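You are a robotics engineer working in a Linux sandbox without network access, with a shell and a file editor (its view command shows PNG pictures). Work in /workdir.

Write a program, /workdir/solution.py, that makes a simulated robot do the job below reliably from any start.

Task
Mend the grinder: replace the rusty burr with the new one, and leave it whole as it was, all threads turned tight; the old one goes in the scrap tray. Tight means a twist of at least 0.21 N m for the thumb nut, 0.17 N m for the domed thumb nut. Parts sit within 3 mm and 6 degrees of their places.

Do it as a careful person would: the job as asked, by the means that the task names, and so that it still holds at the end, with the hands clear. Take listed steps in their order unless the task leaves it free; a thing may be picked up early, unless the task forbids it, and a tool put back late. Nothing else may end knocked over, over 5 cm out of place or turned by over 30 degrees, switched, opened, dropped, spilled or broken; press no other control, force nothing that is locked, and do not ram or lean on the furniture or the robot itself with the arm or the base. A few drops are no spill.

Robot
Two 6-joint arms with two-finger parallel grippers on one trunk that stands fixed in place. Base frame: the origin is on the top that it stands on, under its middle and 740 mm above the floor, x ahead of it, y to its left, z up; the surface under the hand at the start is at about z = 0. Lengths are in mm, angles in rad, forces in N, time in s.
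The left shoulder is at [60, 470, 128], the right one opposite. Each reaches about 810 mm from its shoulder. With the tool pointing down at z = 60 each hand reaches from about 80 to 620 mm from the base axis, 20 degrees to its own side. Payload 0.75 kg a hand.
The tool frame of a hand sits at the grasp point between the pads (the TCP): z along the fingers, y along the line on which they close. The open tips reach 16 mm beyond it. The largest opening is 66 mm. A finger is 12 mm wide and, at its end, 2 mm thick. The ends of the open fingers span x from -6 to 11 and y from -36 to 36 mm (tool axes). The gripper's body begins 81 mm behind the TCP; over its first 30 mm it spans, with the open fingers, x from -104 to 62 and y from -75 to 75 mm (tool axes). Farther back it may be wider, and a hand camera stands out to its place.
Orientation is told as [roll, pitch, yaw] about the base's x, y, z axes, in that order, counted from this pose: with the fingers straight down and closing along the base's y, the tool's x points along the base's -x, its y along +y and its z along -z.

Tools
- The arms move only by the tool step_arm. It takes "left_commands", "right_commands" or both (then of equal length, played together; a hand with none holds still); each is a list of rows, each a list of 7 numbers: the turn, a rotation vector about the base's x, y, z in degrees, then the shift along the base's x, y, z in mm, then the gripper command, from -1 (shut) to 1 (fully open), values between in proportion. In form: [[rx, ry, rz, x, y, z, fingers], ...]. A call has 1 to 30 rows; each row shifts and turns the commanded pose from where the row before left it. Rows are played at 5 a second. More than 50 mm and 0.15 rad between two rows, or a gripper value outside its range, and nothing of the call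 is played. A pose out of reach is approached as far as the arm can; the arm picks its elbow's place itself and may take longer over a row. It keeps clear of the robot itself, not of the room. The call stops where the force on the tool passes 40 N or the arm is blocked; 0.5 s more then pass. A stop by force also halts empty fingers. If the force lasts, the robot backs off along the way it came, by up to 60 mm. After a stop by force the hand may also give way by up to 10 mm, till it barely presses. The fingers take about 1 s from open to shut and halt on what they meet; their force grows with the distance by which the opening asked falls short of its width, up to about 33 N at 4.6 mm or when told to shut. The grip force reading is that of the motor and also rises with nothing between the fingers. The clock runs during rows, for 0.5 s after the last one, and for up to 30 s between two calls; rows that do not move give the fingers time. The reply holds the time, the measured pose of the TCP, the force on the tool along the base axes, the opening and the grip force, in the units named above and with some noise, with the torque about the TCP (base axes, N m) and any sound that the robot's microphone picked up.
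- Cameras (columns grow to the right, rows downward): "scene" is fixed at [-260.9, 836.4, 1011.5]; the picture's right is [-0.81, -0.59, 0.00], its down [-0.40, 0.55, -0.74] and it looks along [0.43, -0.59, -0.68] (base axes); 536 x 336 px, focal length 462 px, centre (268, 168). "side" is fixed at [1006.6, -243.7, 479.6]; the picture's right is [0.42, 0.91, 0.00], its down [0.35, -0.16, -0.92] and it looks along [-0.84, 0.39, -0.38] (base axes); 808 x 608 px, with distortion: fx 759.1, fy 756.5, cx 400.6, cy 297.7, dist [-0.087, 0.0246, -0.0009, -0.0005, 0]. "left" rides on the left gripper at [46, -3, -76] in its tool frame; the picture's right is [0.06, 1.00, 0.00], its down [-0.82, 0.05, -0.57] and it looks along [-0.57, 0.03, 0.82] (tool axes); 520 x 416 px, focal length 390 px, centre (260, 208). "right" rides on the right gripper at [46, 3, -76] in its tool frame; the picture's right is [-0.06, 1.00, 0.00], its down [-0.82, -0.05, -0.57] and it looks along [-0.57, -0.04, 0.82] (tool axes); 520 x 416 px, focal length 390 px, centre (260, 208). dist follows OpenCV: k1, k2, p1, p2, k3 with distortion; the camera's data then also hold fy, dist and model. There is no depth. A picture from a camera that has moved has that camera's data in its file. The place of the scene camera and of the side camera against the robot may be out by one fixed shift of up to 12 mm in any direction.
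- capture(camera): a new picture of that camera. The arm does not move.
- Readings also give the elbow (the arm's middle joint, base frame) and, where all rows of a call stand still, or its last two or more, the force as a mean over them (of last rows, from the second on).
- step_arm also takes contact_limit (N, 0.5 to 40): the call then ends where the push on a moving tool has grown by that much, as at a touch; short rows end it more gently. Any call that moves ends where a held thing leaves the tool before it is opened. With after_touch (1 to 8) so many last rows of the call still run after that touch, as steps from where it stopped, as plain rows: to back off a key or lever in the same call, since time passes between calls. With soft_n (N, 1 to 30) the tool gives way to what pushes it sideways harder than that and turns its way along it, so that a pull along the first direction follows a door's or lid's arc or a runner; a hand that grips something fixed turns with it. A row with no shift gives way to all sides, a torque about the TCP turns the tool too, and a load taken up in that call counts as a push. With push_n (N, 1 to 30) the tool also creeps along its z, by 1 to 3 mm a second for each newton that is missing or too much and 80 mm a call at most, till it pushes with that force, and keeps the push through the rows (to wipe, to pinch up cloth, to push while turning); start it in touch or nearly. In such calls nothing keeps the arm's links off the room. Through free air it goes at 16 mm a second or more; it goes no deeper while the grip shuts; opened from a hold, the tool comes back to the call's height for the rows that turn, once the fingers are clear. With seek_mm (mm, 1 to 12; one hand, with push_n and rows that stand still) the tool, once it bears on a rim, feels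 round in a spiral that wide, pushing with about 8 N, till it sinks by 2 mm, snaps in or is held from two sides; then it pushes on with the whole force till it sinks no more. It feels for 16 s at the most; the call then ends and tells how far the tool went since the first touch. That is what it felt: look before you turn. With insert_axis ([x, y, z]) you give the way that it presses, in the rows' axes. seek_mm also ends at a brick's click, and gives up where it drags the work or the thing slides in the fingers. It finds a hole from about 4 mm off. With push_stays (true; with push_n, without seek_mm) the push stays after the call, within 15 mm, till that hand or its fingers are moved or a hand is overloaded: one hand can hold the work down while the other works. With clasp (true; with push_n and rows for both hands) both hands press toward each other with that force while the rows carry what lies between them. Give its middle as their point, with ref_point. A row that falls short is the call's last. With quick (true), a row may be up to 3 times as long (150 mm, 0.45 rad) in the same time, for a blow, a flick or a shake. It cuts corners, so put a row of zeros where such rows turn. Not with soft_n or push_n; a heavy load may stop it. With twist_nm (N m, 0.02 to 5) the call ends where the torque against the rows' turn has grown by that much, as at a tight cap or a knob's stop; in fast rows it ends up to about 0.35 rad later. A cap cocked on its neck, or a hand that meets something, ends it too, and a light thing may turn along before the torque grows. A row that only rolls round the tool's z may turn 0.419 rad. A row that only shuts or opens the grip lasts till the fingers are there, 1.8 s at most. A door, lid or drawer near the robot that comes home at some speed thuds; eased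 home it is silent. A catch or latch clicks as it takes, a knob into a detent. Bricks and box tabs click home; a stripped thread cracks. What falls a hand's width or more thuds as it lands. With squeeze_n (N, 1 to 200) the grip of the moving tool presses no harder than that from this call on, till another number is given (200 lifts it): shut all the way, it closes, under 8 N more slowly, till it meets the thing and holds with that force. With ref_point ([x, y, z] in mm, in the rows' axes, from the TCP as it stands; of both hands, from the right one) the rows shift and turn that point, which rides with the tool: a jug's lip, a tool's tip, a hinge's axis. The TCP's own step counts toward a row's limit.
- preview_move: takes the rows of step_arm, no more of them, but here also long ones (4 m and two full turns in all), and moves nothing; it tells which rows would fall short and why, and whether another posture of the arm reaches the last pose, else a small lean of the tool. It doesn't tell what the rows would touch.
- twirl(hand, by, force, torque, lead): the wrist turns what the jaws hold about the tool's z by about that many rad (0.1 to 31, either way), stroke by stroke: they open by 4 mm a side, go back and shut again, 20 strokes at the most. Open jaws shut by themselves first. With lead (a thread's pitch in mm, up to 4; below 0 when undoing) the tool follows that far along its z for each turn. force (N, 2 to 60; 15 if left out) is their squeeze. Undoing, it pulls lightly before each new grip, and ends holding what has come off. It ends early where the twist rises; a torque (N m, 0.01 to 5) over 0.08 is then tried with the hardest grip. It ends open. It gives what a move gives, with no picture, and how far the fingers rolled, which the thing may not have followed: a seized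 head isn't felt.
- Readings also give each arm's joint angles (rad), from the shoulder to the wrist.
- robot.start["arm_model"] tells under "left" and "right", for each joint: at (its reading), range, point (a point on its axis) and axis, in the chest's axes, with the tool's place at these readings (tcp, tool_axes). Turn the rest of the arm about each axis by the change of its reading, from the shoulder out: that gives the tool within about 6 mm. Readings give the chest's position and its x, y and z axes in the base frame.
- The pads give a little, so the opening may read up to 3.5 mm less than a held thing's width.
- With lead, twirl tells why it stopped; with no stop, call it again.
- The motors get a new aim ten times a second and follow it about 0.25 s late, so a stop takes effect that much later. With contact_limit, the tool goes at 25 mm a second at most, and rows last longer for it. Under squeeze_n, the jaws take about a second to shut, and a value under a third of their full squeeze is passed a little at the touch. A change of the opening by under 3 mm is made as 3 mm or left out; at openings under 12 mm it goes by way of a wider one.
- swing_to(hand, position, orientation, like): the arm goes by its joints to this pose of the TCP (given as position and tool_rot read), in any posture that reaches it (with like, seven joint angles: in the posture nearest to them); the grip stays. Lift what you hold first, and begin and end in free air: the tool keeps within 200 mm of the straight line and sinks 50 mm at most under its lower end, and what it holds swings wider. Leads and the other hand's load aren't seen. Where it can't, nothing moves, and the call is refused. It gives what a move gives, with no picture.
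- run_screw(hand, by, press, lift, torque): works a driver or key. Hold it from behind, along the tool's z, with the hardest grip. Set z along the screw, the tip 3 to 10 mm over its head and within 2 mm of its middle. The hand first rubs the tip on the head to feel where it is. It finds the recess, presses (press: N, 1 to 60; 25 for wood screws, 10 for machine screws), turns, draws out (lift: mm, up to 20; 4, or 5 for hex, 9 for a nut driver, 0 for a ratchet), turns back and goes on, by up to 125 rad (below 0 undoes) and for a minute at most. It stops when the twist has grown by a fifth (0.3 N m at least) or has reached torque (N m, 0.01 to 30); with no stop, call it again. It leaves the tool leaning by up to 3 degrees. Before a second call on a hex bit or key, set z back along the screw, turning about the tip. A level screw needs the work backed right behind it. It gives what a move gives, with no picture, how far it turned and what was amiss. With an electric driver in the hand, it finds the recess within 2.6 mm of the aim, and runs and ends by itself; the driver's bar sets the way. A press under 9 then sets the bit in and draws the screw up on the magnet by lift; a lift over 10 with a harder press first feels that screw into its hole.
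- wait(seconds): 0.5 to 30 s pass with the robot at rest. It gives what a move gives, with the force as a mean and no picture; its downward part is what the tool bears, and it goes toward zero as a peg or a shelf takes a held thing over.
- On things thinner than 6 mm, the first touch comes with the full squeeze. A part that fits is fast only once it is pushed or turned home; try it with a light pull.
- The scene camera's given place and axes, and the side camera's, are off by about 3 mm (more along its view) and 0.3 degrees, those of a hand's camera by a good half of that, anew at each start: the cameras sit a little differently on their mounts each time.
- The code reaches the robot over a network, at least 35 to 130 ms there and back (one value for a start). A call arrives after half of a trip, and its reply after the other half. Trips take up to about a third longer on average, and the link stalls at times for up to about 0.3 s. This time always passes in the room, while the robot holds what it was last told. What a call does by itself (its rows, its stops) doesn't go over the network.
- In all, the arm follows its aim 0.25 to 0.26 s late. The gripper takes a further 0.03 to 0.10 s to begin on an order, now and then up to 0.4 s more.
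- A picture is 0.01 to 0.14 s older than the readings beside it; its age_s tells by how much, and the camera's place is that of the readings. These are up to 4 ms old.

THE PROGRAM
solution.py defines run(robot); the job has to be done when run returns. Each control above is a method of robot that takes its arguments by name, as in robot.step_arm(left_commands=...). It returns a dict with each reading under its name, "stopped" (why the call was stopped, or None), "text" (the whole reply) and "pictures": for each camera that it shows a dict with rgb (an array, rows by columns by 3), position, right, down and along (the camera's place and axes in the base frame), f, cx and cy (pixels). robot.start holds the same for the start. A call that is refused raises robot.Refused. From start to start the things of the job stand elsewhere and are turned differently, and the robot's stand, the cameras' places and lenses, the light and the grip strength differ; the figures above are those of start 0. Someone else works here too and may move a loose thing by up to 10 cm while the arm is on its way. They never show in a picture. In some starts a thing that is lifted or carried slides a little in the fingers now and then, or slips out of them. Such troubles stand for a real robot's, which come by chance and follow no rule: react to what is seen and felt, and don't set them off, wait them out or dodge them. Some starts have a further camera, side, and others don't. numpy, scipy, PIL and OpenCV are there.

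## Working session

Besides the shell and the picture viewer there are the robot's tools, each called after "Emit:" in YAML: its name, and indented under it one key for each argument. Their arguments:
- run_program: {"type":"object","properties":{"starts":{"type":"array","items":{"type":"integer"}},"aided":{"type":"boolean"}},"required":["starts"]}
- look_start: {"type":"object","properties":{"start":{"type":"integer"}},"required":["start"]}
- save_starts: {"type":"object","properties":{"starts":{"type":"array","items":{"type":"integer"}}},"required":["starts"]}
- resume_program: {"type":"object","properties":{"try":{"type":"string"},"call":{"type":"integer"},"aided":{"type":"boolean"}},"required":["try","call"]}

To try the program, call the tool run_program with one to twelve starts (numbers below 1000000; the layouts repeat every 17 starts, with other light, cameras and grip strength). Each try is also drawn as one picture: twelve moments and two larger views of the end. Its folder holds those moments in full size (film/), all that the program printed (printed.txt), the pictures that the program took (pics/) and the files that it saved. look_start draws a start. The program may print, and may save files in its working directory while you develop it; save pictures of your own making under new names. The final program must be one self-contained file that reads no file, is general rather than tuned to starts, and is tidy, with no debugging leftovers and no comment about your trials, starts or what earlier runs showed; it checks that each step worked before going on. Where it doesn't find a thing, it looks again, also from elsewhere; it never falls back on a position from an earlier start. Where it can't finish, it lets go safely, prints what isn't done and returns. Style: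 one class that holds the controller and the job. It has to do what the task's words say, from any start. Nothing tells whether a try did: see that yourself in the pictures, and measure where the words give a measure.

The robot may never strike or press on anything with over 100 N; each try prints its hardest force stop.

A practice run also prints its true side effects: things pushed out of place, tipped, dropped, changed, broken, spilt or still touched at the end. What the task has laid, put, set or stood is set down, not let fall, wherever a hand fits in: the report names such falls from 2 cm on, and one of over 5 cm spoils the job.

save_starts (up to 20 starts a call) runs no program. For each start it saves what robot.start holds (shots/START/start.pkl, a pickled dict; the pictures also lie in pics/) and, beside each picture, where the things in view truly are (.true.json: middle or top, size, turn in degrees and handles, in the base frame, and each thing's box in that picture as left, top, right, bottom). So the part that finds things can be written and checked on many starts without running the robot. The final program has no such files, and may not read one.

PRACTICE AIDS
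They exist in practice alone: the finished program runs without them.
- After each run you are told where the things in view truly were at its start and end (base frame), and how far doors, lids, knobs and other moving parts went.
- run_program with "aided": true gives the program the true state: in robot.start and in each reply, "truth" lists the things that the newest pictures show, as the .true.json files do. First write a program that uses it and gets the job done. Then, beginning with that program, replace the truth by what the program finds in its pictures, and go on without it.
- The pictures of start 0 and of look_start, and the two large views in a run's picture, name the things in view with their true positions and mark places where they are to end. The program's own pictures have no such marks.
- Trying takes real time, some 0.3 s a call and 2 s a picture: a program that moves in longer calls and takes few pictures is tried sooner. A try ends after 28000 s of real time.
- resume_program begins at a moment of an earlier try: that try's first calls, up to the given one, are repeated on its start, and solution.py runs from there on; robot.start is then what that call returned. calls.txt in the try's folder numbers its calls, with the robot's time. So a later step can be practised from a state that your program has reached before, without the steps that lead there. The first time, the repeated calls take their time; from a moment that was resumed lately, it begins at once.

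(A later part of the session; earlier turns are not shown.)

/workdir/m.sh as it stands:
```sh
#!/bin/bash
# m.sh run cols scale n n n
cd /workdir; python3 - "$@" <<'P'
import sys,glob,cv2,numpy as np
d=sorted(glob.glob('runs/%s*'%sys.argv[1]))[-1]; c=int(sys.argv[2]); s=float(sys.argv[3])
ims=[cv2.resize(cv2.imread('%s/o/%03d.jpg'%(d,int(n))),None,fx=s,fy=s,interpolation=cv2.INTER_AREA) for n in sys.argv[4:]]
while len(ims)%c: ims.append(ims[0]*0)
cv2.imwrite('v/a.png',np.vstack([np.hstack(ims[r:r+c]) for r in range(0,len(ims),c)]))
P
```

Emit:
run_program:
  starts: [0,1,2,4,5,6,9,10,11,13,14,15]
  aided: true

```text
start 0: the program ran to its end; ended at 301 s after 149 calls; force stops 0; side effects: none; picture: runs/010_start0/film.png
truly, at the start (base frame, mm): spice grinder body middle [303.0, -10.0, 92.0], turned -91.0 degrees; new burr middle [251.0, 347.0, 25.0], turned -138.0 degrees; grinding ring middle [303.0, -10.0, 100.0], turned -91.0 degrees; grinder hopper middle [303.0, -10.0, 130.0], turned -91.0 degrees; grinder crank middle [268.0, -10.0, 172.0], turned -91.0 degrees; thumb nut middle [304.0, 54.0, 122.0], turned -91.0 degrees; thumb nut middle [302.0, -74.0, 122.0], turned -91.0 degrees; domed thumb nut middle [303.0, -10.0, 176.0], turned -89.0 degrees; rusty burr middle [303.0, -10.0, 103.0], turned -91.0 degrees; sumac scrap top [336.0, -187.0, 16.0], turned -89.0 degrees; scrap tray middle [336.0, -187.0, 22.0], turned -89.0 degrees; red t-shirt middle [361.0, 608.0, 38.0], its own corners (two of the hem, then the upper outer ends) [[361.0, 534.0, 1.0], [347.0, 607.0, 1.0], [454.0, 661.0, 1.0], [276.0, 558.0, 1.0]], the middle of its top edge [370.0, 687.0, 7.0], 19% lying open; grey work board middle [331.0, 63.0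, 10.0], turned -89.0 degrees
truly, at the end (base frame, mm): spice grinder body middle [303.0, -10.0, 92.0], turned -91.0 degrees; new burr middle [251.0, 347.0, 25.0], turned -138.0 degrees; grinding ring middle [303.0, -10.0, 100.0], turned -91.0 degrees; grinder hopper middle [303.0, -10.0, 130.0], turned -91.0 degrees; grinder crank middle [268.0, -10.0, 172.0], turned -91.0 degrees; thumb nut middle [304.0, 54.0, 122.0], turned -91.0 degrees; thumb nut middle [302.0, -74.0, 122.0], turned -91.0 degrees; domed thumb nut middle [303.0, -10.0, 176.0], turned -89.0 degrees; sumac scrap top [336.0, -187.0, 16.0], turned -89.0 degrees; red t-shirt middle [361.0, 608.0, 38.0], its own corners (two of the hem, then the upper outer ends) [[361.0, 534.0, 1.0], [347.0, 607.0, 1.0], [454.0, 661.0, 1.0], [276.0, 558.0, 1.0]], the middle of its top edge [370.0, 687.0, 7.0], 19% lying open; scrap tray middle [336.0, -187.0, 22.0], turned -89.0 degrees
The grinder is mended.
END steps 3 clock 301 calls 149 pics 65 wall 348 cpu 44

start 1: the program ran to its end; ended at 172 s after 91 calls; force stops 0; side effects: none; picture: runs/010_start1/film.png
truly, at the start (base frame, mm): spice grinder body middle [397.0, 36.0, 92.0], turned -82.0 degrees; new burr middle [211.0, 161.0, 25.0], turned 47.0 degrees; grinding ring middle [397.0, 36.0, 100.0], turned -82.0 degrees; grinder hopper middle [397.0, 36.0, 130.0], turned -82.0 degrees; grinder crank middle [362.0, 31.0, 172.0], turned -82.0 degrees; thumb nut middle [389.0, 99.0, 122.0], turned -82.0 degrees; thumb nut middle [405.0, -28.0, 122.0], turned -82.0 degrees; domed thumb nut middle [397.0, 36.0, 176.0], turned -82.0 degrees; rusty burr middle [397.0, 36.0, 103.0], turned -82.0 degrees; sumac scrap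 top [335.0, -170.0, 16.0], turned -90.0 degrees; scrap tray middle [335.0, -170.0, 22.0], turned -90.0 degrees; grey work board middle [335.0, 80.0, 10.0], turned -90.0 degrees; leaflet middle [605.0, 95.0, 133.0], turned -90.0 degrees
truly, at the end (base frame, mm): spice grinder body middle [397.0, 36.0, 92.0], turned -82.0 degrees; new burr middle [211.0, 161.0, 25.0], turned 47.0 degrees; grinding ring middle [397.0, 36.0, 100.0], turned -82.0 degrees; grinder hopper middle [397.0, 36.0, 130.0], turned -82.0 degrees; grinder crank middle [362.0, 31.0, 172.0], turned -82.0 degrees; thumb nut middle [389.0, 99.0, 122.0], turned -82.0 degrees; thumb nut middle [405.0, -28.0, 122.0], turned -82.0 degrees; domed thumb nut middle [397.0, 36.0, 176.0], turned -82.0 degrees; rusty burr middle [397.0, 36.0, 103.0], turned -82.0 degrees; sumac scrap top [335.0, -170.0, 16.0], turned -90.0 degrees; scrap tray middle [335.0, -170.0, 22.0], turned -90.0 degrees; red t-shirt middle [360.0, 608.0, 38.0], its own corners (two of the hem, then the upper outer ends) [[361.0, 534.0, 1.0], [347.0, 607.0, 1.0], [454.0, 661.0, 1.0], [276.0, 558.0, 1.0]], the middle of its top edge [370.0, 687.0, 7.0], 19% lying open
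Setback (find the things): left hand out of reach, approached as far as the arm can
Setback (find the things): left hand out of reach, approached as far as the arm can
Setback (find the things): left hand out of reach, approached as far as the arm can
HALT setbacks
END steps 0 clock 172 calls 91 pics 38 wall 208 cpu 26

start 2: the program ran to its end; ended at 172 s after 79 calls; force stops 0; side effects: none; picture: runs/010_start2/film.png
truly, at the start (base frame, mm): spice grinder body middle [343.0, 104.0, 92.0], turned -133.0 degrees; new burr middle [280.0, 281.0, 25.0], turned -171.0 degrees; grinding ring middle [343.0, 104.0, 100.0], turned -133.0 degrees; grinder hopper middle [343.0, 104.0, 130.0], turned -133.0 degrees; grinder crank middle [317.0, 128.0, 172.0], turned -133.0 degrees; thumb nut middle [387.0, 151.0, 122.0], turned -133.0 degrees; thumb nut middle [299.0, 57.0, 122.0], turned -133.0 degrees; domed thumb nut middle [343.0, 104.0, 176.0], turned -133.0 degrees; rusty burr middle [343.0, 104.0, 103.0], turned -133.0 degrees; sumac scrap top [313.0, -191.0, 16.0], turned -92.0 degrees; grey work board middle [321.0, 59.0, 10.0], turned -92.0 degrees; leaflet middle [605.0, 45.0, 133.0], turned -90.0 degrees; scrap tray middle [313.0, -191.0, 22.0], turned -92.0 degrees
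truly, at the end (base frame, mm): spice grinder body middle [343.0, 104.0, 92.0], turned -133.0 degrees; new burr middle [280.0, 281.0, 25.0], turned -171.0 degrees; grinding ring middle [343.0, 104.0, 100.0], turned -133.0 degrees; grinder hopper middle [343.0, 104.0, 130.0], turned -133.0 degrees; grinder crank middle [317.0, 128.0, 172.0], turned -133.0 degrees; thumb nut middle [387.0, 151.0, 122.0], turned -133.0 degrees; thumb nut middle [299.0, 57.0, 122.0], turned -133.0 degrees; domed thumb nut middle [343.0, 104.0, 176.0], turned -133.0 degrees; sumac scrap top [313.0, -191.0, 16.0], turned -92.0 degrees; red t-shirt middle [360.0, 558.0, 38.0], its own corners (two of the hem, then the upper outer ends) [[361.0, 484.0, 1.0], [347.0, 557.0, 1.0], [454.0, 611.0, 1.0], [276.0, 508.0, 1.0]], the middle of its top edge [370.0, 637.0, 7.0], 19% lying open; scrap tray middle [313.0, -191.0, 22.0], turned -92.0 degrees
The grinder is mended.
END steps 3 clock 172 calls 79 pics 37 wall 193 cpu 19

start 4: the program ran to its end; ended at 122 s after 50 calls; force stops 0; side effects: none; picture: runs/010_start4/film.png
truly, at the start (base frame, mm): spice grinder body middle [366.0, 54.0, 92.0], turned -76.0 degrees; new burr middle [250.0, 315.0, 25.0], turned 59.0 degrees; grinding ring middle [366.0, 54.0, 100.0], turned -76.0 degrees; grinder hopper middle [366.0, 54.0, 130.0], turned -76.0 degrees; grinder crank middle [331.0, 45.0, 172.0], turned -76.0 degrees; thumb nut middle [350.0, 116.0, 122.0], turned -76.0 degrees; thumb nut middle [381.0, -9.0, 122.0], turned -76.0 degrees; domed thumb nut middle [366.0, 54.0, 176.0], turned -76.0 degrees; rusty burr middle [366.0, 54.0, 103.0], turned -76.0 degrees; sumac scrap top [319.0, -177.0, 16.0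], turned -91.0 degrees; scrap tray middle [319.0, -177.0, 22.0], turned -91.0 degrees; grey work board middle [322.0, 73.0, 10.0], turned -91.0 degrees; leaflet middle [605.0, 95.0, 133.0], turned -90.0 degrees
truly, at the end (base frame, mm): spice grinder body middle [366.0, 54.0, 92.0], turned -76.0 degrees; new burr middle [250.0, 315.0, 25.0], turned 59.0 degrees; grinding ring middle [366.0, 54.0, 100.0], turned -76.0 degrees; grinder hopper middle [366.0, 54.0, 130.0], turned -76.0 degrees; grinder crank middle [331.0, 45.0, 172.0], turned -76.0 degrees; thumb nut middle [350.0, 116.0, 122.0], turned -76.0 degrees; thumb nut middle [381.0, -9.0, 122.0], turned -76.0 degrees; domed thumb nut middle [366.0, 54.0, 176.0], turned -76.0 degrees; sumac scrap top [319.0, -177.0, 16.0], turned -91.0 degrees; red t-shirt middle [361.0, 608.0, 38.0], its own corners (two of the hem, then the upper outer ends) [[361.0, 534.0, 1.0], [347.0, 607.0, 1.0], [454.0, 661.0, 1.0], [276.0, 558.0, 1.0]], the middle of its top edge [370.0, 687.0, 7.0], 19% lying open; scrap tray middle [319.0, -177.0, 22.0], turned -91.0 degrees
The grinder is mended.
END steps 3 clock 122 calls 50 pics 25 wall 164 cpu 17

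start 5: the program ran to its end; ended at 134 s after 58 calls; force stops 0; side effects: none; picture: runs/010_start5/film.png
truly, at the start (base frame, mm): spice grinder body middle [340.0, 92.0, 92.0], turned -95.0 degrees; new burr middle [167.0, 252.0, 19.0], turned -166.0 degrees; grinding ring middle [340.0, 92.0, 100.0], turned -95.0 degrees; grinder hopper middle [340.0, 92.0, 130.0], turned -95.0 degrees; grinder crank middle [305.0, 95.0, 172.0], turned -95.0 degrees; thumb nut middle [345.0, 156.0, 122.0], turned -95.0 degrees; thumb nut middle [335.0, 28.0, 122.0], turned -95.0 degrees; domed thumb nut middle [340.0, 92.0, 176.0], turned -93.0 degrees; rusty burr middle [340.0, 92.0, 103.0], turned -95.0 degrees; sumac scrap top [335.0, -220.0, 16.0], turned -90.0 degrees; grey work board middle [335.0, 30.0, 10.0], turned -90.0 degrees; scrap tray middle [335.0, -220.0, 22.0], turned -90.0 degrees; leaflet middle [605.0, 45.0, 133.0], turned -90.0 degrees
truly, at the end (base frame, mm): spice grinder body middle [340.0, 92.0, 92.0], turned -95.0 degrees; new burr middle [167.0, 252.0, 19.0], turned -166.0 degrees; grinding ring middle [340.0, 92.0, 100.0], turned -95.0 degrees; grinder hopper middle [340.0, 92.0, 130.0], turned -95.0 degrees; grinder crank middle [305.0, 95.0, 172.0], turned -95.0 degrees; thumb nut middle [345.0, 156.0, 122.0], turned -95.0 degrees; thumb nut middle [335.0, 28.0, 122.0], turned -95.0 degrees; domed thumb nut middle [340.0, 92.0, 176.0], turned -93.0 degrees; rusty burr middle [340.0, 92.0, 103.0], turned -95.0 degrees; sumac scrap top [335.0, -220.0, 16.0], turned -90.0 degrees; red t-shirt middle [361.0, 558.0, 38.0], its own corners (two of the hem, then the upper outer ends) [[361.0, 484.0, 1.0], [347.0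, 557.0, 1.0], [454.0, 611.0, 1.0], [276.0, 508.0, 1.0]], the middle of its top edge [370.0, 637.0, 7.0], 19% lying open; scrap tray middle [335.0, -220.0, 22.0], turned -90.0 degrees
The grinder is mended.
END steps 3 clock 134 calls 58 pics 28 wall 164 cpu 15

start 6: the program ran to its end; ended at 167 s after 76 calls; force stops 0; side effects: none; picture: runs/010_start6/film.png
truly, at the start (base frame, mm): spice grinder body middle [347.0, 145.0, 92.0], turned -139.0 degrees; new burr middle [180.0, 318.0, 25.0], turned -104.0 degrees; grinding ring middle [347.0, 145.0, 100.0], turned -139.0 degrees; grinder hopper middle [347.0, 145.0, 130.0], turned -139.0 degrees; grinder crank middle [324.0, 171.0, 172.0], turned -139.0 degrees; thumb nut middle [395.0, 187.0, 122.0], turned -139.0 degrees; thumb nut middle [298.0, 103.0, 122.0], turned -139.0 degrees; domed thumb nut middle [347.0, 145.0, 176.0], turned -139.0 degrees; rusty burr middle [347.0, 145.0, 103.0], turned -139.0 degrees; sumac scrap top [316.0, -155.0, 16.0], turned -91.0 degrees; scrap tray middle [316.0, -155.0, 22.0], turned -91.0 degrees; grey work board middle [321.0, 95.0, 10.0], turned -91.0 degrees; leaflet middle [605.0, 95.0, 133.0], turned -90.0 degrees; red t-shirt middle [361.0, 608.0, 38.0], its own corners (two of the hem, then the upper outer ends) [[361.0, 534.0, 1.0], [347.0, 607.0, 1.0], [454.0, 661.0, 1.0], [276.0, 558.0, 1.0]], the middle of its top edge [370.0, 687.0, 7.0], 19% lying open
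truly, at the end (base frame, mm): spice grinder body middle [347.0, 145.0, 92.0], turned -139.0 degrees; new burr middle [180.0, 318.0, 25.0], turned -104.0 degrees; grinding ring middle [347.0, 145.0, 100.0], turned -139.0 degrees; grinder hopper middle [347.0, 145.0, 130.0], turned -139.0 degrees; grinder crank middle [324.0, 171.0, 172.0], turned -139.0 degrees; thumb nut middle [395.0, 187.0, 122.0], turned -139.0 degrees; thumb nut middle [298.0, 103.0, 122.0], turned -139.0 degrees; domed thumb nut middle [347.0, 145.0, 176.0], turned -139.0 degrees; sumac scrap top [316.0, -155.0, 16.0], turned -91.0 degrees; red t-shirt middle [361.0, 608.0, 38.0], its own corners (two of the hem, then the upper outer ends) [[361.0, 534.0, 1.0], [347.0, 607.0, 1.0], [454.0, 661.0, 1.0], [276.0, 558.0, 1.0]], the middle of its top edge [370.0, 687.0, 7.0], 19% lying open; scrap tray middle [316.0, -155.0, 22.0], turned -91.0 degrees; grey work board middle [321.0, 95.0, 10.0], turned -91.0 degrees
The grinder is mended.
END steps 3 clock 167 calls 76 pics 36 wall 197 cpu 19

start 9: the program ran to its end; ended at 93 s after 45 calls; force stops 0; side effects: none; picture: runs/010_start9/film.png
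truly, at the start (base frame, mm): spice grinder body middle [298.0, 31.0, 92.0], turned -51.0 degrees; new burr middle [196.0, 327.0, 25.0], turned 6.0 degrees; grinding ring middle [298.0, 31.0, 100.0], turned -51.0 degrees; grinder hopper middle [298.0, 31.0, 130.0], turned -51.0 degrees; grinder crank middle [271.0, 9.0, 172.0], turned -51.0 degrees; thumb nut middle [258.0, 81.0, 122.0], turned -51.0 degrees; thumb nut middle [339.0, -19.0, 122.0], turned -51.0 degrees; domed thumb nut middle [298.0, 31.0, 176.0], turned -50.0 degrees; rusty burr middle [298.0, 31.0, 103.0], turned -51.0 degrees; sumac scrap top [335.0, -170.0, 16.0], turned -90.0 degrees; scrap tray middle [335.0, -170.0, 22.0], turned -90.0 degrees; grey work board middle [335.0, 80.0, 10.0], turned -90.0 degrees; leaflet middle [607.0, 106.0, 133.0], turned -90.0 degrees
truly, at the end (base frame, mm): spice grinder body middle [298.0, 31.0, 92.0], turned -51.0 degrees; new burr middle [196.0, 327.0, 25.0], turned 6.0 degrees; grinding ring middle [298.0, 31.0, 100.0], turned -51.0 degrees; grinder hopper middle [298.0, 31.0, 130.0], turned -51.0 degrees; grinder crank middle [271.0, 9.0, 172.0], turned -51.0 degrees; thumb nut middle [258.0, 81.0, 122.0], turned -51.0 degrees; thumb nut middle [339.0, -19.0, 122.0], turned -51.0 degrees; domed thumb nut middle [298.0, 31.0, 176.0], turned -50.0 degrees; sumac scrap top [335.0, -170.0, 16.0], turned -90.0 degrees; red t-shirt middle [360.0, 608.0, 38.0], its own corners (two of the hem, then the upper outer ends) [[361.0, 534.0, 1.0], [347.0, 607.0, 1.0], [454.0, 661.0, 1.0], [276.0, 558.0, 1.0]], the middle of its top edge [370.0, 687.0, 7.0], 19% lying open; scrap tray middle [335.0, -170.0, 22.0], turned -90.0 degrees
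The grinder is mended.
END steps 3 clock 93 calls 45 pics 23 wall 116 cpu 12

start 10: the program ran to its end; ended at 301 s after 155 calls; force stops 0; side effects: none; picture: runs/010_start10/film.png
truly, at the start (base frame, mm): spice grinder body middle [322.0, -34.0, 92.0], turned -88.0 degrees; new burr middle [163.0, 209.0, 25.0], turned -18.0 degrees; grinding ring middle [322.0, -34.0, 100.0], turned -88.0 degrees; grinder hopper middle [322.0, -34.0, 130.0], turned -88.0 degrees; grinder crank middle [287.0, -35.0, 172.0], turned -88.0 degrees; thumb nut middle [320.0, 30.0, 122.0], turned -88.0 degrees; thumb nut middle [324.0, -98.0, 122.0], turned -88.0 degrees; domed thumb nut middle [322.0, -34.0, 176.0], turned -88.0 degrees; rusty burr middle [322.0, -34.0, 103.0], turned -88.0 degrees; sumac scrap top [324.0, -264.0, 16.0], turned -88.0 degrees; scrap tray middle [324.0, -264.0, 22.0], turned -88.0 degrees; grey work board middle [316.0, -14.0, 10.0], turned -88.0 degrees; leaflet middle [605.0, -5.0, 133.0], turned -90.0 degrees
truly, at the end (base frame, mm): spice grinder body middle [322.0, -34.0, 92.0], turned -88.0 degrees; new burr middle [163.0, 209.0, 25.0], turned -18.0 degrees; grinding ring middle [322.0, -34.0, 100.0], turned -88.0 degrees; grinder hopper middle [322.0, -34.0, 130.0], turned -88.0 degrees; grinder crank middle [287.0, -35.0, 172.0], turned -88.0 degrees; thumb nut middle [320.0, 30.0, 122.0], turned -88.0 degrees; thumb nut middle [324.0, -98.0, 122.0], turned -88.0 degrees; domed thumb nut middle [322.0, -34.0, 176.0], turned -88.0 degrees; sumac scrap top [324.0, -264.0, 16.0], turned -88.0 degrees; red t-shirt middle [360.0, 508.0, 38.0], its own corners (two of the hem, then the upper outer ends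) [[361.0, 434.0, 1.0], [347.0, 507.0, 1.0], [454.0, 561.0, 1.0], [276.0, 458.0, 1.0]], the middle of its top edge [370.0, 587.0, 7.0], 19% lying open; scrap tray middle [324.0, -264.0, 22.0], turned -88.0 degrees
The grinder is mended.
END steps 3 clock 301 calls 155 pics 68 wall 347 cpu 44

start 11: the program ran to its end; ended at 89 s after 43 calls; force stops 0; side effects: none; picture: runs/010_start11/film.png
truly, at the start (base frame, mm): spice grinder body middle [263.0, 46.0, 92.0], turned -94.0 degrees; new burr middle [182.0, 284.0, 25.0], turned -96.0 degrees; grinding ring middle [263.0, 46.0, 100.0], turned -94.0 degrees; grinder hopper middle [263.0, 46.0, 130.0], turned -94.0 degrees; grinder crank middle [228.0, 48.0, 172.0], turned -94.0 degrees; thumb nut middle [267.0, 110.0, 122.0], turned -94.0 degrees; thumb nut middle [259.0, -18.0, 122.0], turned -94.0 degrees; domed thumb nut middle [263.0, 46.0, 176.0], turned -93.0 degrees; rusty burr middle [263.0, 46.0, 103.0], turned -94.0 degrees; sumac scrap top [335.0, -170.0, 16.0], turned -90.0 degrees; scrap tray middle [335.0, -170.0, 22.0], turned -90.0 degrees; grey work board middle [335.0, 80.0, 10.0], turned -90.0 degrees; leaflet middle [605.0, 95.0, 133.0], turned -90.0 degrees
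truly, at the end (base frame, mm): spice grinder body middle [263.0, 46.0, 92.0], turned -94.0 degrees; new burr middle [182.0, 284.0, 25.0], turned -96.0 degrees; grinding ring middle [263.0, 46.0, 100.0], turned -94.0 degrees; grinder hopper middle [263.0, 46.0, 130.0], turned -94.0 degrees; grinder crank middle [228.0, 48.0, 172.0], turned -94.0 degrees; thumb nut middle [267.0, 110.0, 122.0], turned -94.0 degrees; thumb nut middle [259.0, -18.0, 122.0], turned -94.0 degrees; domed thumb nut middle [263.0, 46.0, 176.0], turned -93.0 degrees; sumac scrap top [335.0, -170.0, 16.0], turned -90.0 degrees; red t-shirt middle [360.0, 608.0, 38.0], its own corners (two of the hem, then the upper outer ends) [[361.0, 534.0, 1.0], [347.0, 607.0, 1.0], [454.0, 661.0, 1.0], [276.0, 558.0, 1.0]], the middle of its top edge [370.0, 687.0, 7.0], 19% lying open; scrap tray middle [335.0, -170.0, 22.0], turned -90.0 degrees
The grinder is mended.
END steps 3 clock 89 calls 43 pics 22 wall 120 cpu 11

start 13: the program ran to its end; ended at 95 s after 46 calls; force stops 0; side effects: none; picture: runs/010_start13/film.png
truly, at the start (base frame, mm): spice grinder body middle [370.0, 167.0, 92.0], turned -99.0 degrees; new burr middle [218.0, 253.0, 25.0], turned 37.0 degrees; grinding ring middle [370.0, 167.0, 100.0], turned -99.0 degrees; grinder hopper middle [370.0, 167.0, 130.0], turned -99.0 degrees; grinder crank middle [335.0, 172.0, 172.0], turned -99.0 degrees; thumb nut middle [380.0, 230.0, 122.0], turned -99.0 degrees; thumb nut middle [360.0, 103.0, 122.0], turned -99.0 degrees; domed thumb nut middle [370.0, 167.0, 176.0], turned -99.0 degrees; rusty burr middle [370.0, 167.0, 103.0], turned -99.0 degrees; sumac scrap top [315.0, -250.0, 16.0],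 turned -92.0 degrees; grey work board middle [323.0, 0.0, 10.0], turned -92.0 degrees; scrap tray middle [315.0, -250.0, 22.0], turned -92.0 degrees; leaflet middle [605.0, 95.0, 133.0], turned -90.0 degrees
truly, at the end (base frame, mm): spice grinder body middle [370.0, 167.0, 92.0], turned -99.0 degrees; new burr middle [218.0, 253.0, 25.0], turned 37.0 degrees; grinding ring middle [370.0, 167.0, 100.0], turned -99.0 degrees; grinder hopper middle [370.0, 167.0, 130.0], turned -99.0 degrees; grinder crank middle [335.0, 172.0, 172.0], turned -99.0 degrees; thumb nut middle [380.0, 230.0, 122.0], turned -99.0 degrees; thumb nut middle [360.0, 103.0, 122.0], turned -99.0 degrees; domed thumb nut middle [370.0, 167.0, 176.0], turned -99.0 degrees; sumac scrap top [315.0, -250.0, 16.0], turned -92.0 degrees; red t-shirt middle [360.0, 608.0, 38.0], its own corners (two of the hem, then the upper outer ends) [[361.0, 534.0, 1.0], [347.0, 607.0, 1.0], [454.0, 661.0, 1.0], [276.0, 558.0, 1.0]], the middle of its top edge [370.0, 687.0, 7.0], 19% lying open; scrap tray middle [315.0, -250.0, 22.0], turned -92.0 degrees
truly, parts that move: white pastry box left front ear turns from 90 (shut) to 0 (open) degrees: -0 at the start, -0 to -0 on the way, -0 at the end; white pastry box front wall turns from 90 (shut) to 0 (open) degrees: -0 at the start, -0 to -0 on the way, -0 at the end; white pastry box wall top turns from 90 (shut) to 0 (open) degrees: -0 at the start, -0 to -0 on the way, -0 at the end; white pastry box inner wall turns from 90 (shut) to 0 (open) degrees: 0 at the start, 0 to 0 on the way, 0 at the end; white pastry box right front ear turns from 90 (shut) to 0 (open) degrees: -0 at the start, -0 to -0 on the way, -0 at the end
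The grinder is mended.
END steps 3 clock 95 calls 46 pics 23 wall 121 cpu 11

start 14: the program ran to its end; ended at 303 s after 140 calls; force stops 0; side effects: none; picture: runs/010_start14/film.png
truly, at the start (base frame, mm): spice grinder body middle [350.0, 41.0, 92.0], turned -133.0 degrees; new burr middle [274.0, 341.0, 25.0], turned 43.0 degrees; grinding ring middle [350.0, 41.0, 100.0], turned -133.0 degrees; grinder hopper middle [350.0, 41.0, 130.0], turned -133.0 degrees; grinder crank middle [324.0, 65.0, 172.0], turned -133.0 degrees; thumb nut middle [393.0, 88.0, 122.0], turned -133.0 degrees; thumb nut middle [306.0, -6.0, 122.0], turned -133.0 degrees; domed thumb nut middle [350.0, 41.0, 176.0], turned -133.0 degrees; rusty burr middle [350.0, 41.0, 103.0], turned -133.0 degrees; sumac scrap top [320.0, -187.0, 16.0], turned -90.0 degrees; scrap tray middle [320.0, -187.0, 22.0], turned -90.0 degrees; grey work board middle [320.0, 63.0, 10.0], turned -90.0 degrees; leaflet middle [604.0, 96.0, 133.0], turned -89.0 degrees
truly, at the end (base frame, mm): spice grinder body middle [350.0, 41.0, 92.0], turned -133.0 degrees; new burr middle [274.0, 341.0, 25.0], turned 43.0 degrees; grinding ring middle [350.0, 41.0, 100.0], turned -133.0 degrees; grinder hopper middle [350.0, 41.0, 130.0], turned -133.0 degrees; grinder crank middle [324.0, 65.0, 172.0], turned -133.0 degrees; thumb nut middle [393.0, 88.0, 122.0], turned -133.0 degrees; thumb nut middle [306.0, -6.0, 122.0], turned -133.0 degrees; domed thumb nut middle [350.0, 41.0, 176.0], turned -133.0 degrees; sumac scrap top [320.0, -187.0, 16.0], turned -90.0 degrees; red t-shirt middle [361.0, 608.0, 38.0], its own corners (two of the hem, then the upper outer ends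) [[361.0, 534.0, 1.0], [347.0, 607.0, 1.0], [454.0, 661.0, 1.0], [276.0, 558.0, 1.0]], the middle of its top edge [370.0, 687.0, 7.0], 19% lying open; grey work board middle [320.0, 63.0, 10.0], turned -90.0 degrees; scrap tray middle [320.0, -187.0, 22.0], turned -90.0 degrees; leaflet middle [604.0, 96.0, 133.0], turned -89.0 degrees
HALT time
END steps 0 clock 303 calls 140 pics 61 wall 345 cpu 39

start 15: the program ran to its end; ended at 126 s after 62 calls; force stops 0; side effects: none; picture: runs/010_start15/film.png
truly, at the start (base frame, mm): spice grinder body middle [334.0, -35.0, 92.0], turned -68.0 degrees; new burr middle [208.0, 155.0, 25.0], turned 53.0 degrees; grinding ring middle [334.0, -35.0, 100.0], turned -68.0 degrees; grinder hopper middle [334.0, -35.0, 130.0], turned -68.0 degrees; grinder crank middle [301.0, -48.0, 172.0], turned -68.0 degrees; thumb nut middle [310.0, 25.0, 122.0], turned -68.0 degrees; thumb nut middle [357.0, -94.0, 122.0], turned -68.0 degrees; domed thumb nut middle [334.0, -35.0, 176.0], turned -68.0 degrees; rusty burr middle [334.0, -35.0, 103.0], turned -68.0 degrees; sumac scrap top [328.0, -235.0, 16.0], turned -88.0 degrees; scrap tray middle [328.0, -235.0, 22.0], turned -88.0 degrees; grey work board middle [320.0, 14.0, 10.0], turned -88.0 degrees; leaflet middle [605.0, -5.0, 133.0], turned -90.0 degrees
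truly, at the end (base frame, mm): spice grinder body middle [334.0, -35.0, 92.0], turned -68.0 degrees; new burr middle [208.0, 155.0, 25.0], turned 53.0 degrees; grinding ring middle [334.0, -35.0, 100.0], turned -68.0 degrees; grinder hopper middle [334.0, -35.0, 130.0], turned -68.0 degrees; grinder crank middle [301.0, -48.0, 172.0], turned -68.0 degrees; thumb nut middle [310.0, 25.0, 122.0], turned -68.0 degrees; thumb nut middle [357.0, -94.0, 122.0], turned -68.0 degrees; domed thumb nut middle [334.0, -35.0, 176.0], turned -68.0 degrees; rusty burr middle [334.0, -35.0, 103.0], turned -68.0 degrees; sumac scrap top [328.0, -235.0, 16.0], turned -88.0 degrees; red t-shirt middle [361.0, 508.0, 38.0], its own corners (two of the hem, then the upper outer ends) [[361.0, 434.0, 1.0], [347.0, 507.0, 1.0], [454.0, 561.0, 1.0], [276.0, 458.0, 1.0]], the middle of its top edge [370.0, 587.0, 7.0], 19% lying open; scrap tray middle [328.0, -235.0, 22.0], turned -88.0 degrees
The grinder is mended.
END steps 3 clock 126 calls 62 pics 30 wall 167 cpu 17
```

```bash
cd /workdir && grep -vE "^ *[0-9.]+ +(\. |> travel|> go_home)" runs/010_start11/log.txt | cut -c1-230
```

```text
   0.0 #1 l arm[0.0 0.0 0.0][0.0 0.0 0.0] left_fingers:166/0.95
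   0.0 #2 r arm[0.0 0.0 0.0][0.0 0.0 0.0] right_fingers:162/0.98
   0.0 ==== step 0 call 0 wall 1 cpu 1: find the things
   0.0 > find_grinder()
   0.0  > search(hopper, (330,0))
   0.0   > forget(hopper)
   0.0   > view_of([320.0 0.0 110.0], 320, 0)
   6.4   match hopper n=414 reach 44 1.3s: 0.24[305.7 -134.1 129.9] 0.24[267.9 -65.0 129.9] 0.24[446.0 -4.1 129.9]
   6.4   match hopper n=60 reach 6 0.1s: 0.32[268.3 46.7 129.9] 0.31[268.9 47.2 129.9] 0.31[268.9 46.8 129.9]
   6.4   > examine(hopper, [268.3 46.7 110.0])
   6.4    > view_of([268.3 46.7 129.9], 254.51)
   6.4      #3 l arm[0.0 0.0 0.0][0.0 0.0 0.0] 
   9.3    match hopper n=36 reach 44 0.6s: 0.41[271.0 46.8 129.9] 0.35[269.3 47.3 129.9] 0.30[268.3 46.7 129.9]
   9.3    match hopper n=30 reach 6 0.1s: 0.39[271.0 46.8 129.9] 0.36[269.3 47.3 129.9] 0.30[268.3 46.7 129.9]
   9.3    > view_of([268.0 45.4 129.9], 254.51, 0.90)
   9.3      #4 l arm[0.1 3.8 1.1][-2.4 0.0 0.0] hopper:252/0.64  ERR hopper[5.0 -0.6 -0.1] y1.4 t0/0
  12.7    > view_of([267.7 45.6 129.9], 254.51, -0.90)
  12.7      #5 l arm[-0.1 4.2 0.8][-2.4 0.1 -0.1] hopper:276/0.52  ERR hopper[4.7 -0.4 -0.1] y1.3 t0/0
  19.5   < examine = True
  19.5  < search = True
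  19.5  > view_of([267.9 45.4 129.9], 260)
  19.5    #6 l arm[-0.7 4.6 0.7][-2.4 -0.1 -0.1] hopper:222/0.66  ERR hopper[4.9 -0.6 -0.1] y1.1 t0/0
  23.4  > view_of([267.9 45.4 129.9], 260, 0.80)
  23.4    #7 l arm[-0.3 4.0 0.4][-2.5 -0.2 -0.5] hopper:243/0.62
  26.0  match crank n=1 reach 4 0.2s: 0.15[305.6 44.0 171.9]
  26.0  match crank n=1 reach 4 0.0s: 0.50[234.2 46.9 171.9]
  26.0  > view_of([267.7 45.4 129.9], 240, -0.80)
  26.0    #8 l arm[0.3 3.7 0.1][-2.0 0.2 -0.5] body:169/0.79 ring:18/0.36 hopper:182/0.67 first_nut:60/0.87 second_nut:61/0.87 crank:96/0.17 domed_nut:41/0.87  ERR body[4.8 -0.6 -0.0] y0.9
  30.2 > find_board()
  30.2  > view_of([330.0 400.0 12.0], 380, 0.70)
  30.2    #9 l arm[0.3 4.2 0.3][-2.4 0.2 -0.5] body:146/0.64 ring:10/0.44 hopper:163/0.86 first_nut:9/0.69 second_nut:62/0.83 crank:76/0.83 domed_nut:51/0.91  ERR body[4.7 -0.7 -0.0] y0.7
  35.4  match board n=216 reach 36 0.4s: 0.69[346.7 85.0 12.0] 0.66[330.5 89.1 12.0] 0.65[322.1 89.2 12.0]
  35.4  match board n=20 reach 8 0.0s: 0.69[340.4 86.3 12.0] 0.69[338.8 86.2 12.0] 0.68[339.9 87.1 12.0]
  35.4 > search(new burr, [281.0 316.1 12.0])
  35.4  > forget(new burr)
  35.4  > view_of([260.0 300.0 12.0], 320, 0)
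  35.4    #10 l arm[0.1 4.1 0.2][-2.5 0.2 -0.7] board:87/0.96
  40.5  match new burr n=484 reach 44 1.0s: 0.52[185.2 286.8 25.0] 0.41[187.6 281.1 31.3] 0.40[189.3 283.5 31.3]
  40.5  match new burr n=60 reach 6 0.1s: 0.50[186.1 285.9 25.0] 0.42[178.3 288.2 31.3] 0.41[190.3 284.0 31.3]
  40.5  > examine(new burr, [186.1 285.9 12.0])
  40.5   > view_of([186.1 285.9 25.0], 195.40)
  40.5     #11 l arm[-0.5 2.4 1.5][-2.8 0.3 -0.7] board:140/0.94 body:59/0.73 hopper:4/0.50 first_nut:19/0.75  ERR body[4.5 -0.3 -0.0] y0.3
  43.9   match new burr n=130 reach 44 0.7s: 0.58[185.9 282.8 25.0] 0.44[187.1 284.8 28.7] 0.42[182.7 282.2 28.7]
  43.9   match new burr n=30 reach 6 0.1s: 0.58[185.9 282.8 25.0] 0.44[187.1 284.8 28.7] 0.43[186.6 279.8 28.7]
  43.9   > view_of([185.0 282.7 28.9], 195.40, 0.90)
  43.9     #12 l arm[0.4 0.3 0.5][-2.5 0.2 0.1] board:146/0.92 new_burr:97/0.86  ERR new burr[3.0 -1.3 3.9] t1/0
  46.1   > view_of([184.9 282.7 29.3], 195.40, -0.90)
  46.1     #13 l arm[0.7 0.2 0.5][-2.5 0.2 0.2] board:144/0.96 new_burr:98/0.88  ERR new burr[2.9 -1.3 4.3] t1/0
  47.5   > bed_down(new burr)
  47.5  < examine = True
  47.5 < search = True
  47.5 > search(peg, [281.0 316.1 12.0])
  47.5  > forget(peg)
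  47.5  > view_of([260.0 300.0 12.0], 320, 0)
  47.5    #14 l arm[0.7 0.1 0.5][-2.5 0.3 0.2] board:140/0.97 new_burr:97/0.86
  49.7  match peg n=7 reach 44 0.2s: 0.54[268.1 271.1 16.5] 0.51[268.3 272.2 16.6] 0.46[186.4 277.4 16.5]
  49.7  match peg n=7 reach 6 0.0s: 0.53[268.1 271.1 16.5] 0.52[268.3 272.2 16.6] 0.01[275.6 284.3 16.5]
  49.7  > examine(peg, [268.1 271.1 12.3])
  49.7   > view_of([268.1 271.1 16.5], 181.56)
  49.7     #15 l arm[1.0 -2.3 1.3][-2.4 0.5 0.0] board:130/0.97 body:59/0.75 new_burr:62/0.79 hopper:4/0.50 first_nut:18/0.76  ERR body[4.2 -0.6 -0.0] y0.4; new burr[3.3 -0.4 -0.0] t0/0
  52.3   match peg n=1 reach 44 0.1s: 0.53[268.8 270.5 16.8]
  52.3   match peg n=1 reach 6 0.0s: 0.53[268.8 270.5 16.8]
  52.3   > view_of([269.1 269.5 16.8], 181.56, 0.90)
  52.3     #16 l arm[1.4 1.3 0.8][-2.5 0.3 0.5] board:76/0.95 body:33/0.54 peg:30/0.37  ERR body[4.1 -0.8 -0.0] y0.4
  55.3   > view_of([268.8 269.7 16.8], 181.56, -0.90)
  55.3     #17 l arm[1.1 0.5 1.2][-2.4 0.4 1.0] board:101/0.96 peg:32/0.43
  62.1    > follow(_, body)
  62.1     match body n=1 reach 4 0.0s: 0.58[265.7 41.3 92.0]
  62.1     match body n=11 reach 64 0.1s: 0.58[265.7 41.3 92.0] 0.56[269.8 41.1 92.0] 0.50[261.5 41.4 92.0]
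  62.1   > forget(peg)
  62.1  < examine = False
  62.1 < search = False
  62.1 > search(tray, [342.5 -143.7 12.0])
  62.1  > forget(tray)
  62.1  > view_of([320.0 -120.0 12.0], 320, 0)
  62.1     #18 l arm[1.3 -0.1 -0.8][-2.1 0.4 0.8] board:69/0.88 peg:32/0.58 body:32/0.18 new_burr:67/0.79  ERR body[4.1 -1.0 -0.0] y0.6; new burr[3.4 -0.1 -0.1] t0/0
  71.8  match tray n=342 reach 44 0.7s: 0.50[338.3 -175.3 21.3] 0.39[326.7 -166.2 21.3] 0.34[529.4 -2.7 9.3]
  71.8  match tray n=60 reach 6 0.1s: 0.57[338.2 -173.3 21.3] 0.56[338.2 -173.7 21.3] 0.35[327.7 -165.1 21.3]
  71.8  > examine(tray, [338.2 -173.3 12.3])
  71.8   > view_of([338.2 -173.3 21.3], 245.24)
  71.8     #19 r arm[4.2 0.0 -0.6][-1.8 -2.2 1.6] board:153/0.73 body:92/0.49 ring:7/0.50 hopper:16/0.80  ERR body[3.6 -1.3 -0.0] y0.5
  74.7   match tray n=36 reach 44 0.2s: 0.59[337.4 -170.6 21.6] 0.46[337.4 -170.6 21.6] 0.43[338.3 -171.5 21.6]
  74.7   match tray n=30 reach 6 0.0s: 0.60[337.4 -170.6 21.6] 0.46[337.4 -170.6 21.6] 0.43[338.3 -171.5 21.6]
  74.7   > view_of([337.7 -170.9 21.6], 245.24, 0.90)
  74.7     #20 r arm[5.8 1.5 -2.0][-1.8 -2.4 1.8] board:105/0.82 body:1/0.02 tray:121/0.83
  77.8    > follow(_, body)
  77.8     match body n=1 reach 4 0.4s: 0.36[266.1 45.0 92.0]
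  77.8     match body n=11 reach 64 0.4s: 0.36[266.1 45.0 92.0] 0.30[269.2 45.2 92.0] 0.28[264.6 44.9 92.0]
  77.8   > view_of([338.6 -172.1 21.6], 245.24, -0.90)
  77.8     #21 r arm[5.3 1.6 -0.7][-2.0 -2.2 1.7] board:75/0.77 tray:134/0.76 body:183/0.34 ring:16/0.57 hopper:32/0.48 second_nut:39/0.79  ERR body[2.9 -0.2 -0.0] y0.3; tray[3.6 -2.1 -0.4] y-0.2 t0/0
  85.6  < examine = True
  85.6 < search = True
  85.6 #22 r arm[5.9 -0.4 -2.4][-1.8 -2.3 1.8] board:89/0.96 tray:136/0.78 body:4/0.38  ERR tray[3.4 -1.7 -0.4] y-0.2 t0/0
  85.6 ==== step 1 call 42 wall 118 cpu 11: withdraw the left hand
  85.6 ==== step 2 call 42 wall 118 cpu 11: withdraw the right hand
  89.1 END steps 3 clock 89 calls 43 pics 22 wall 120 cpu 11
```

```bash
cd /workdir && ./m.sh 010_start11 3 0.8 9 12 13 16 17 18 19 21 22
```

```text
(no output)
```

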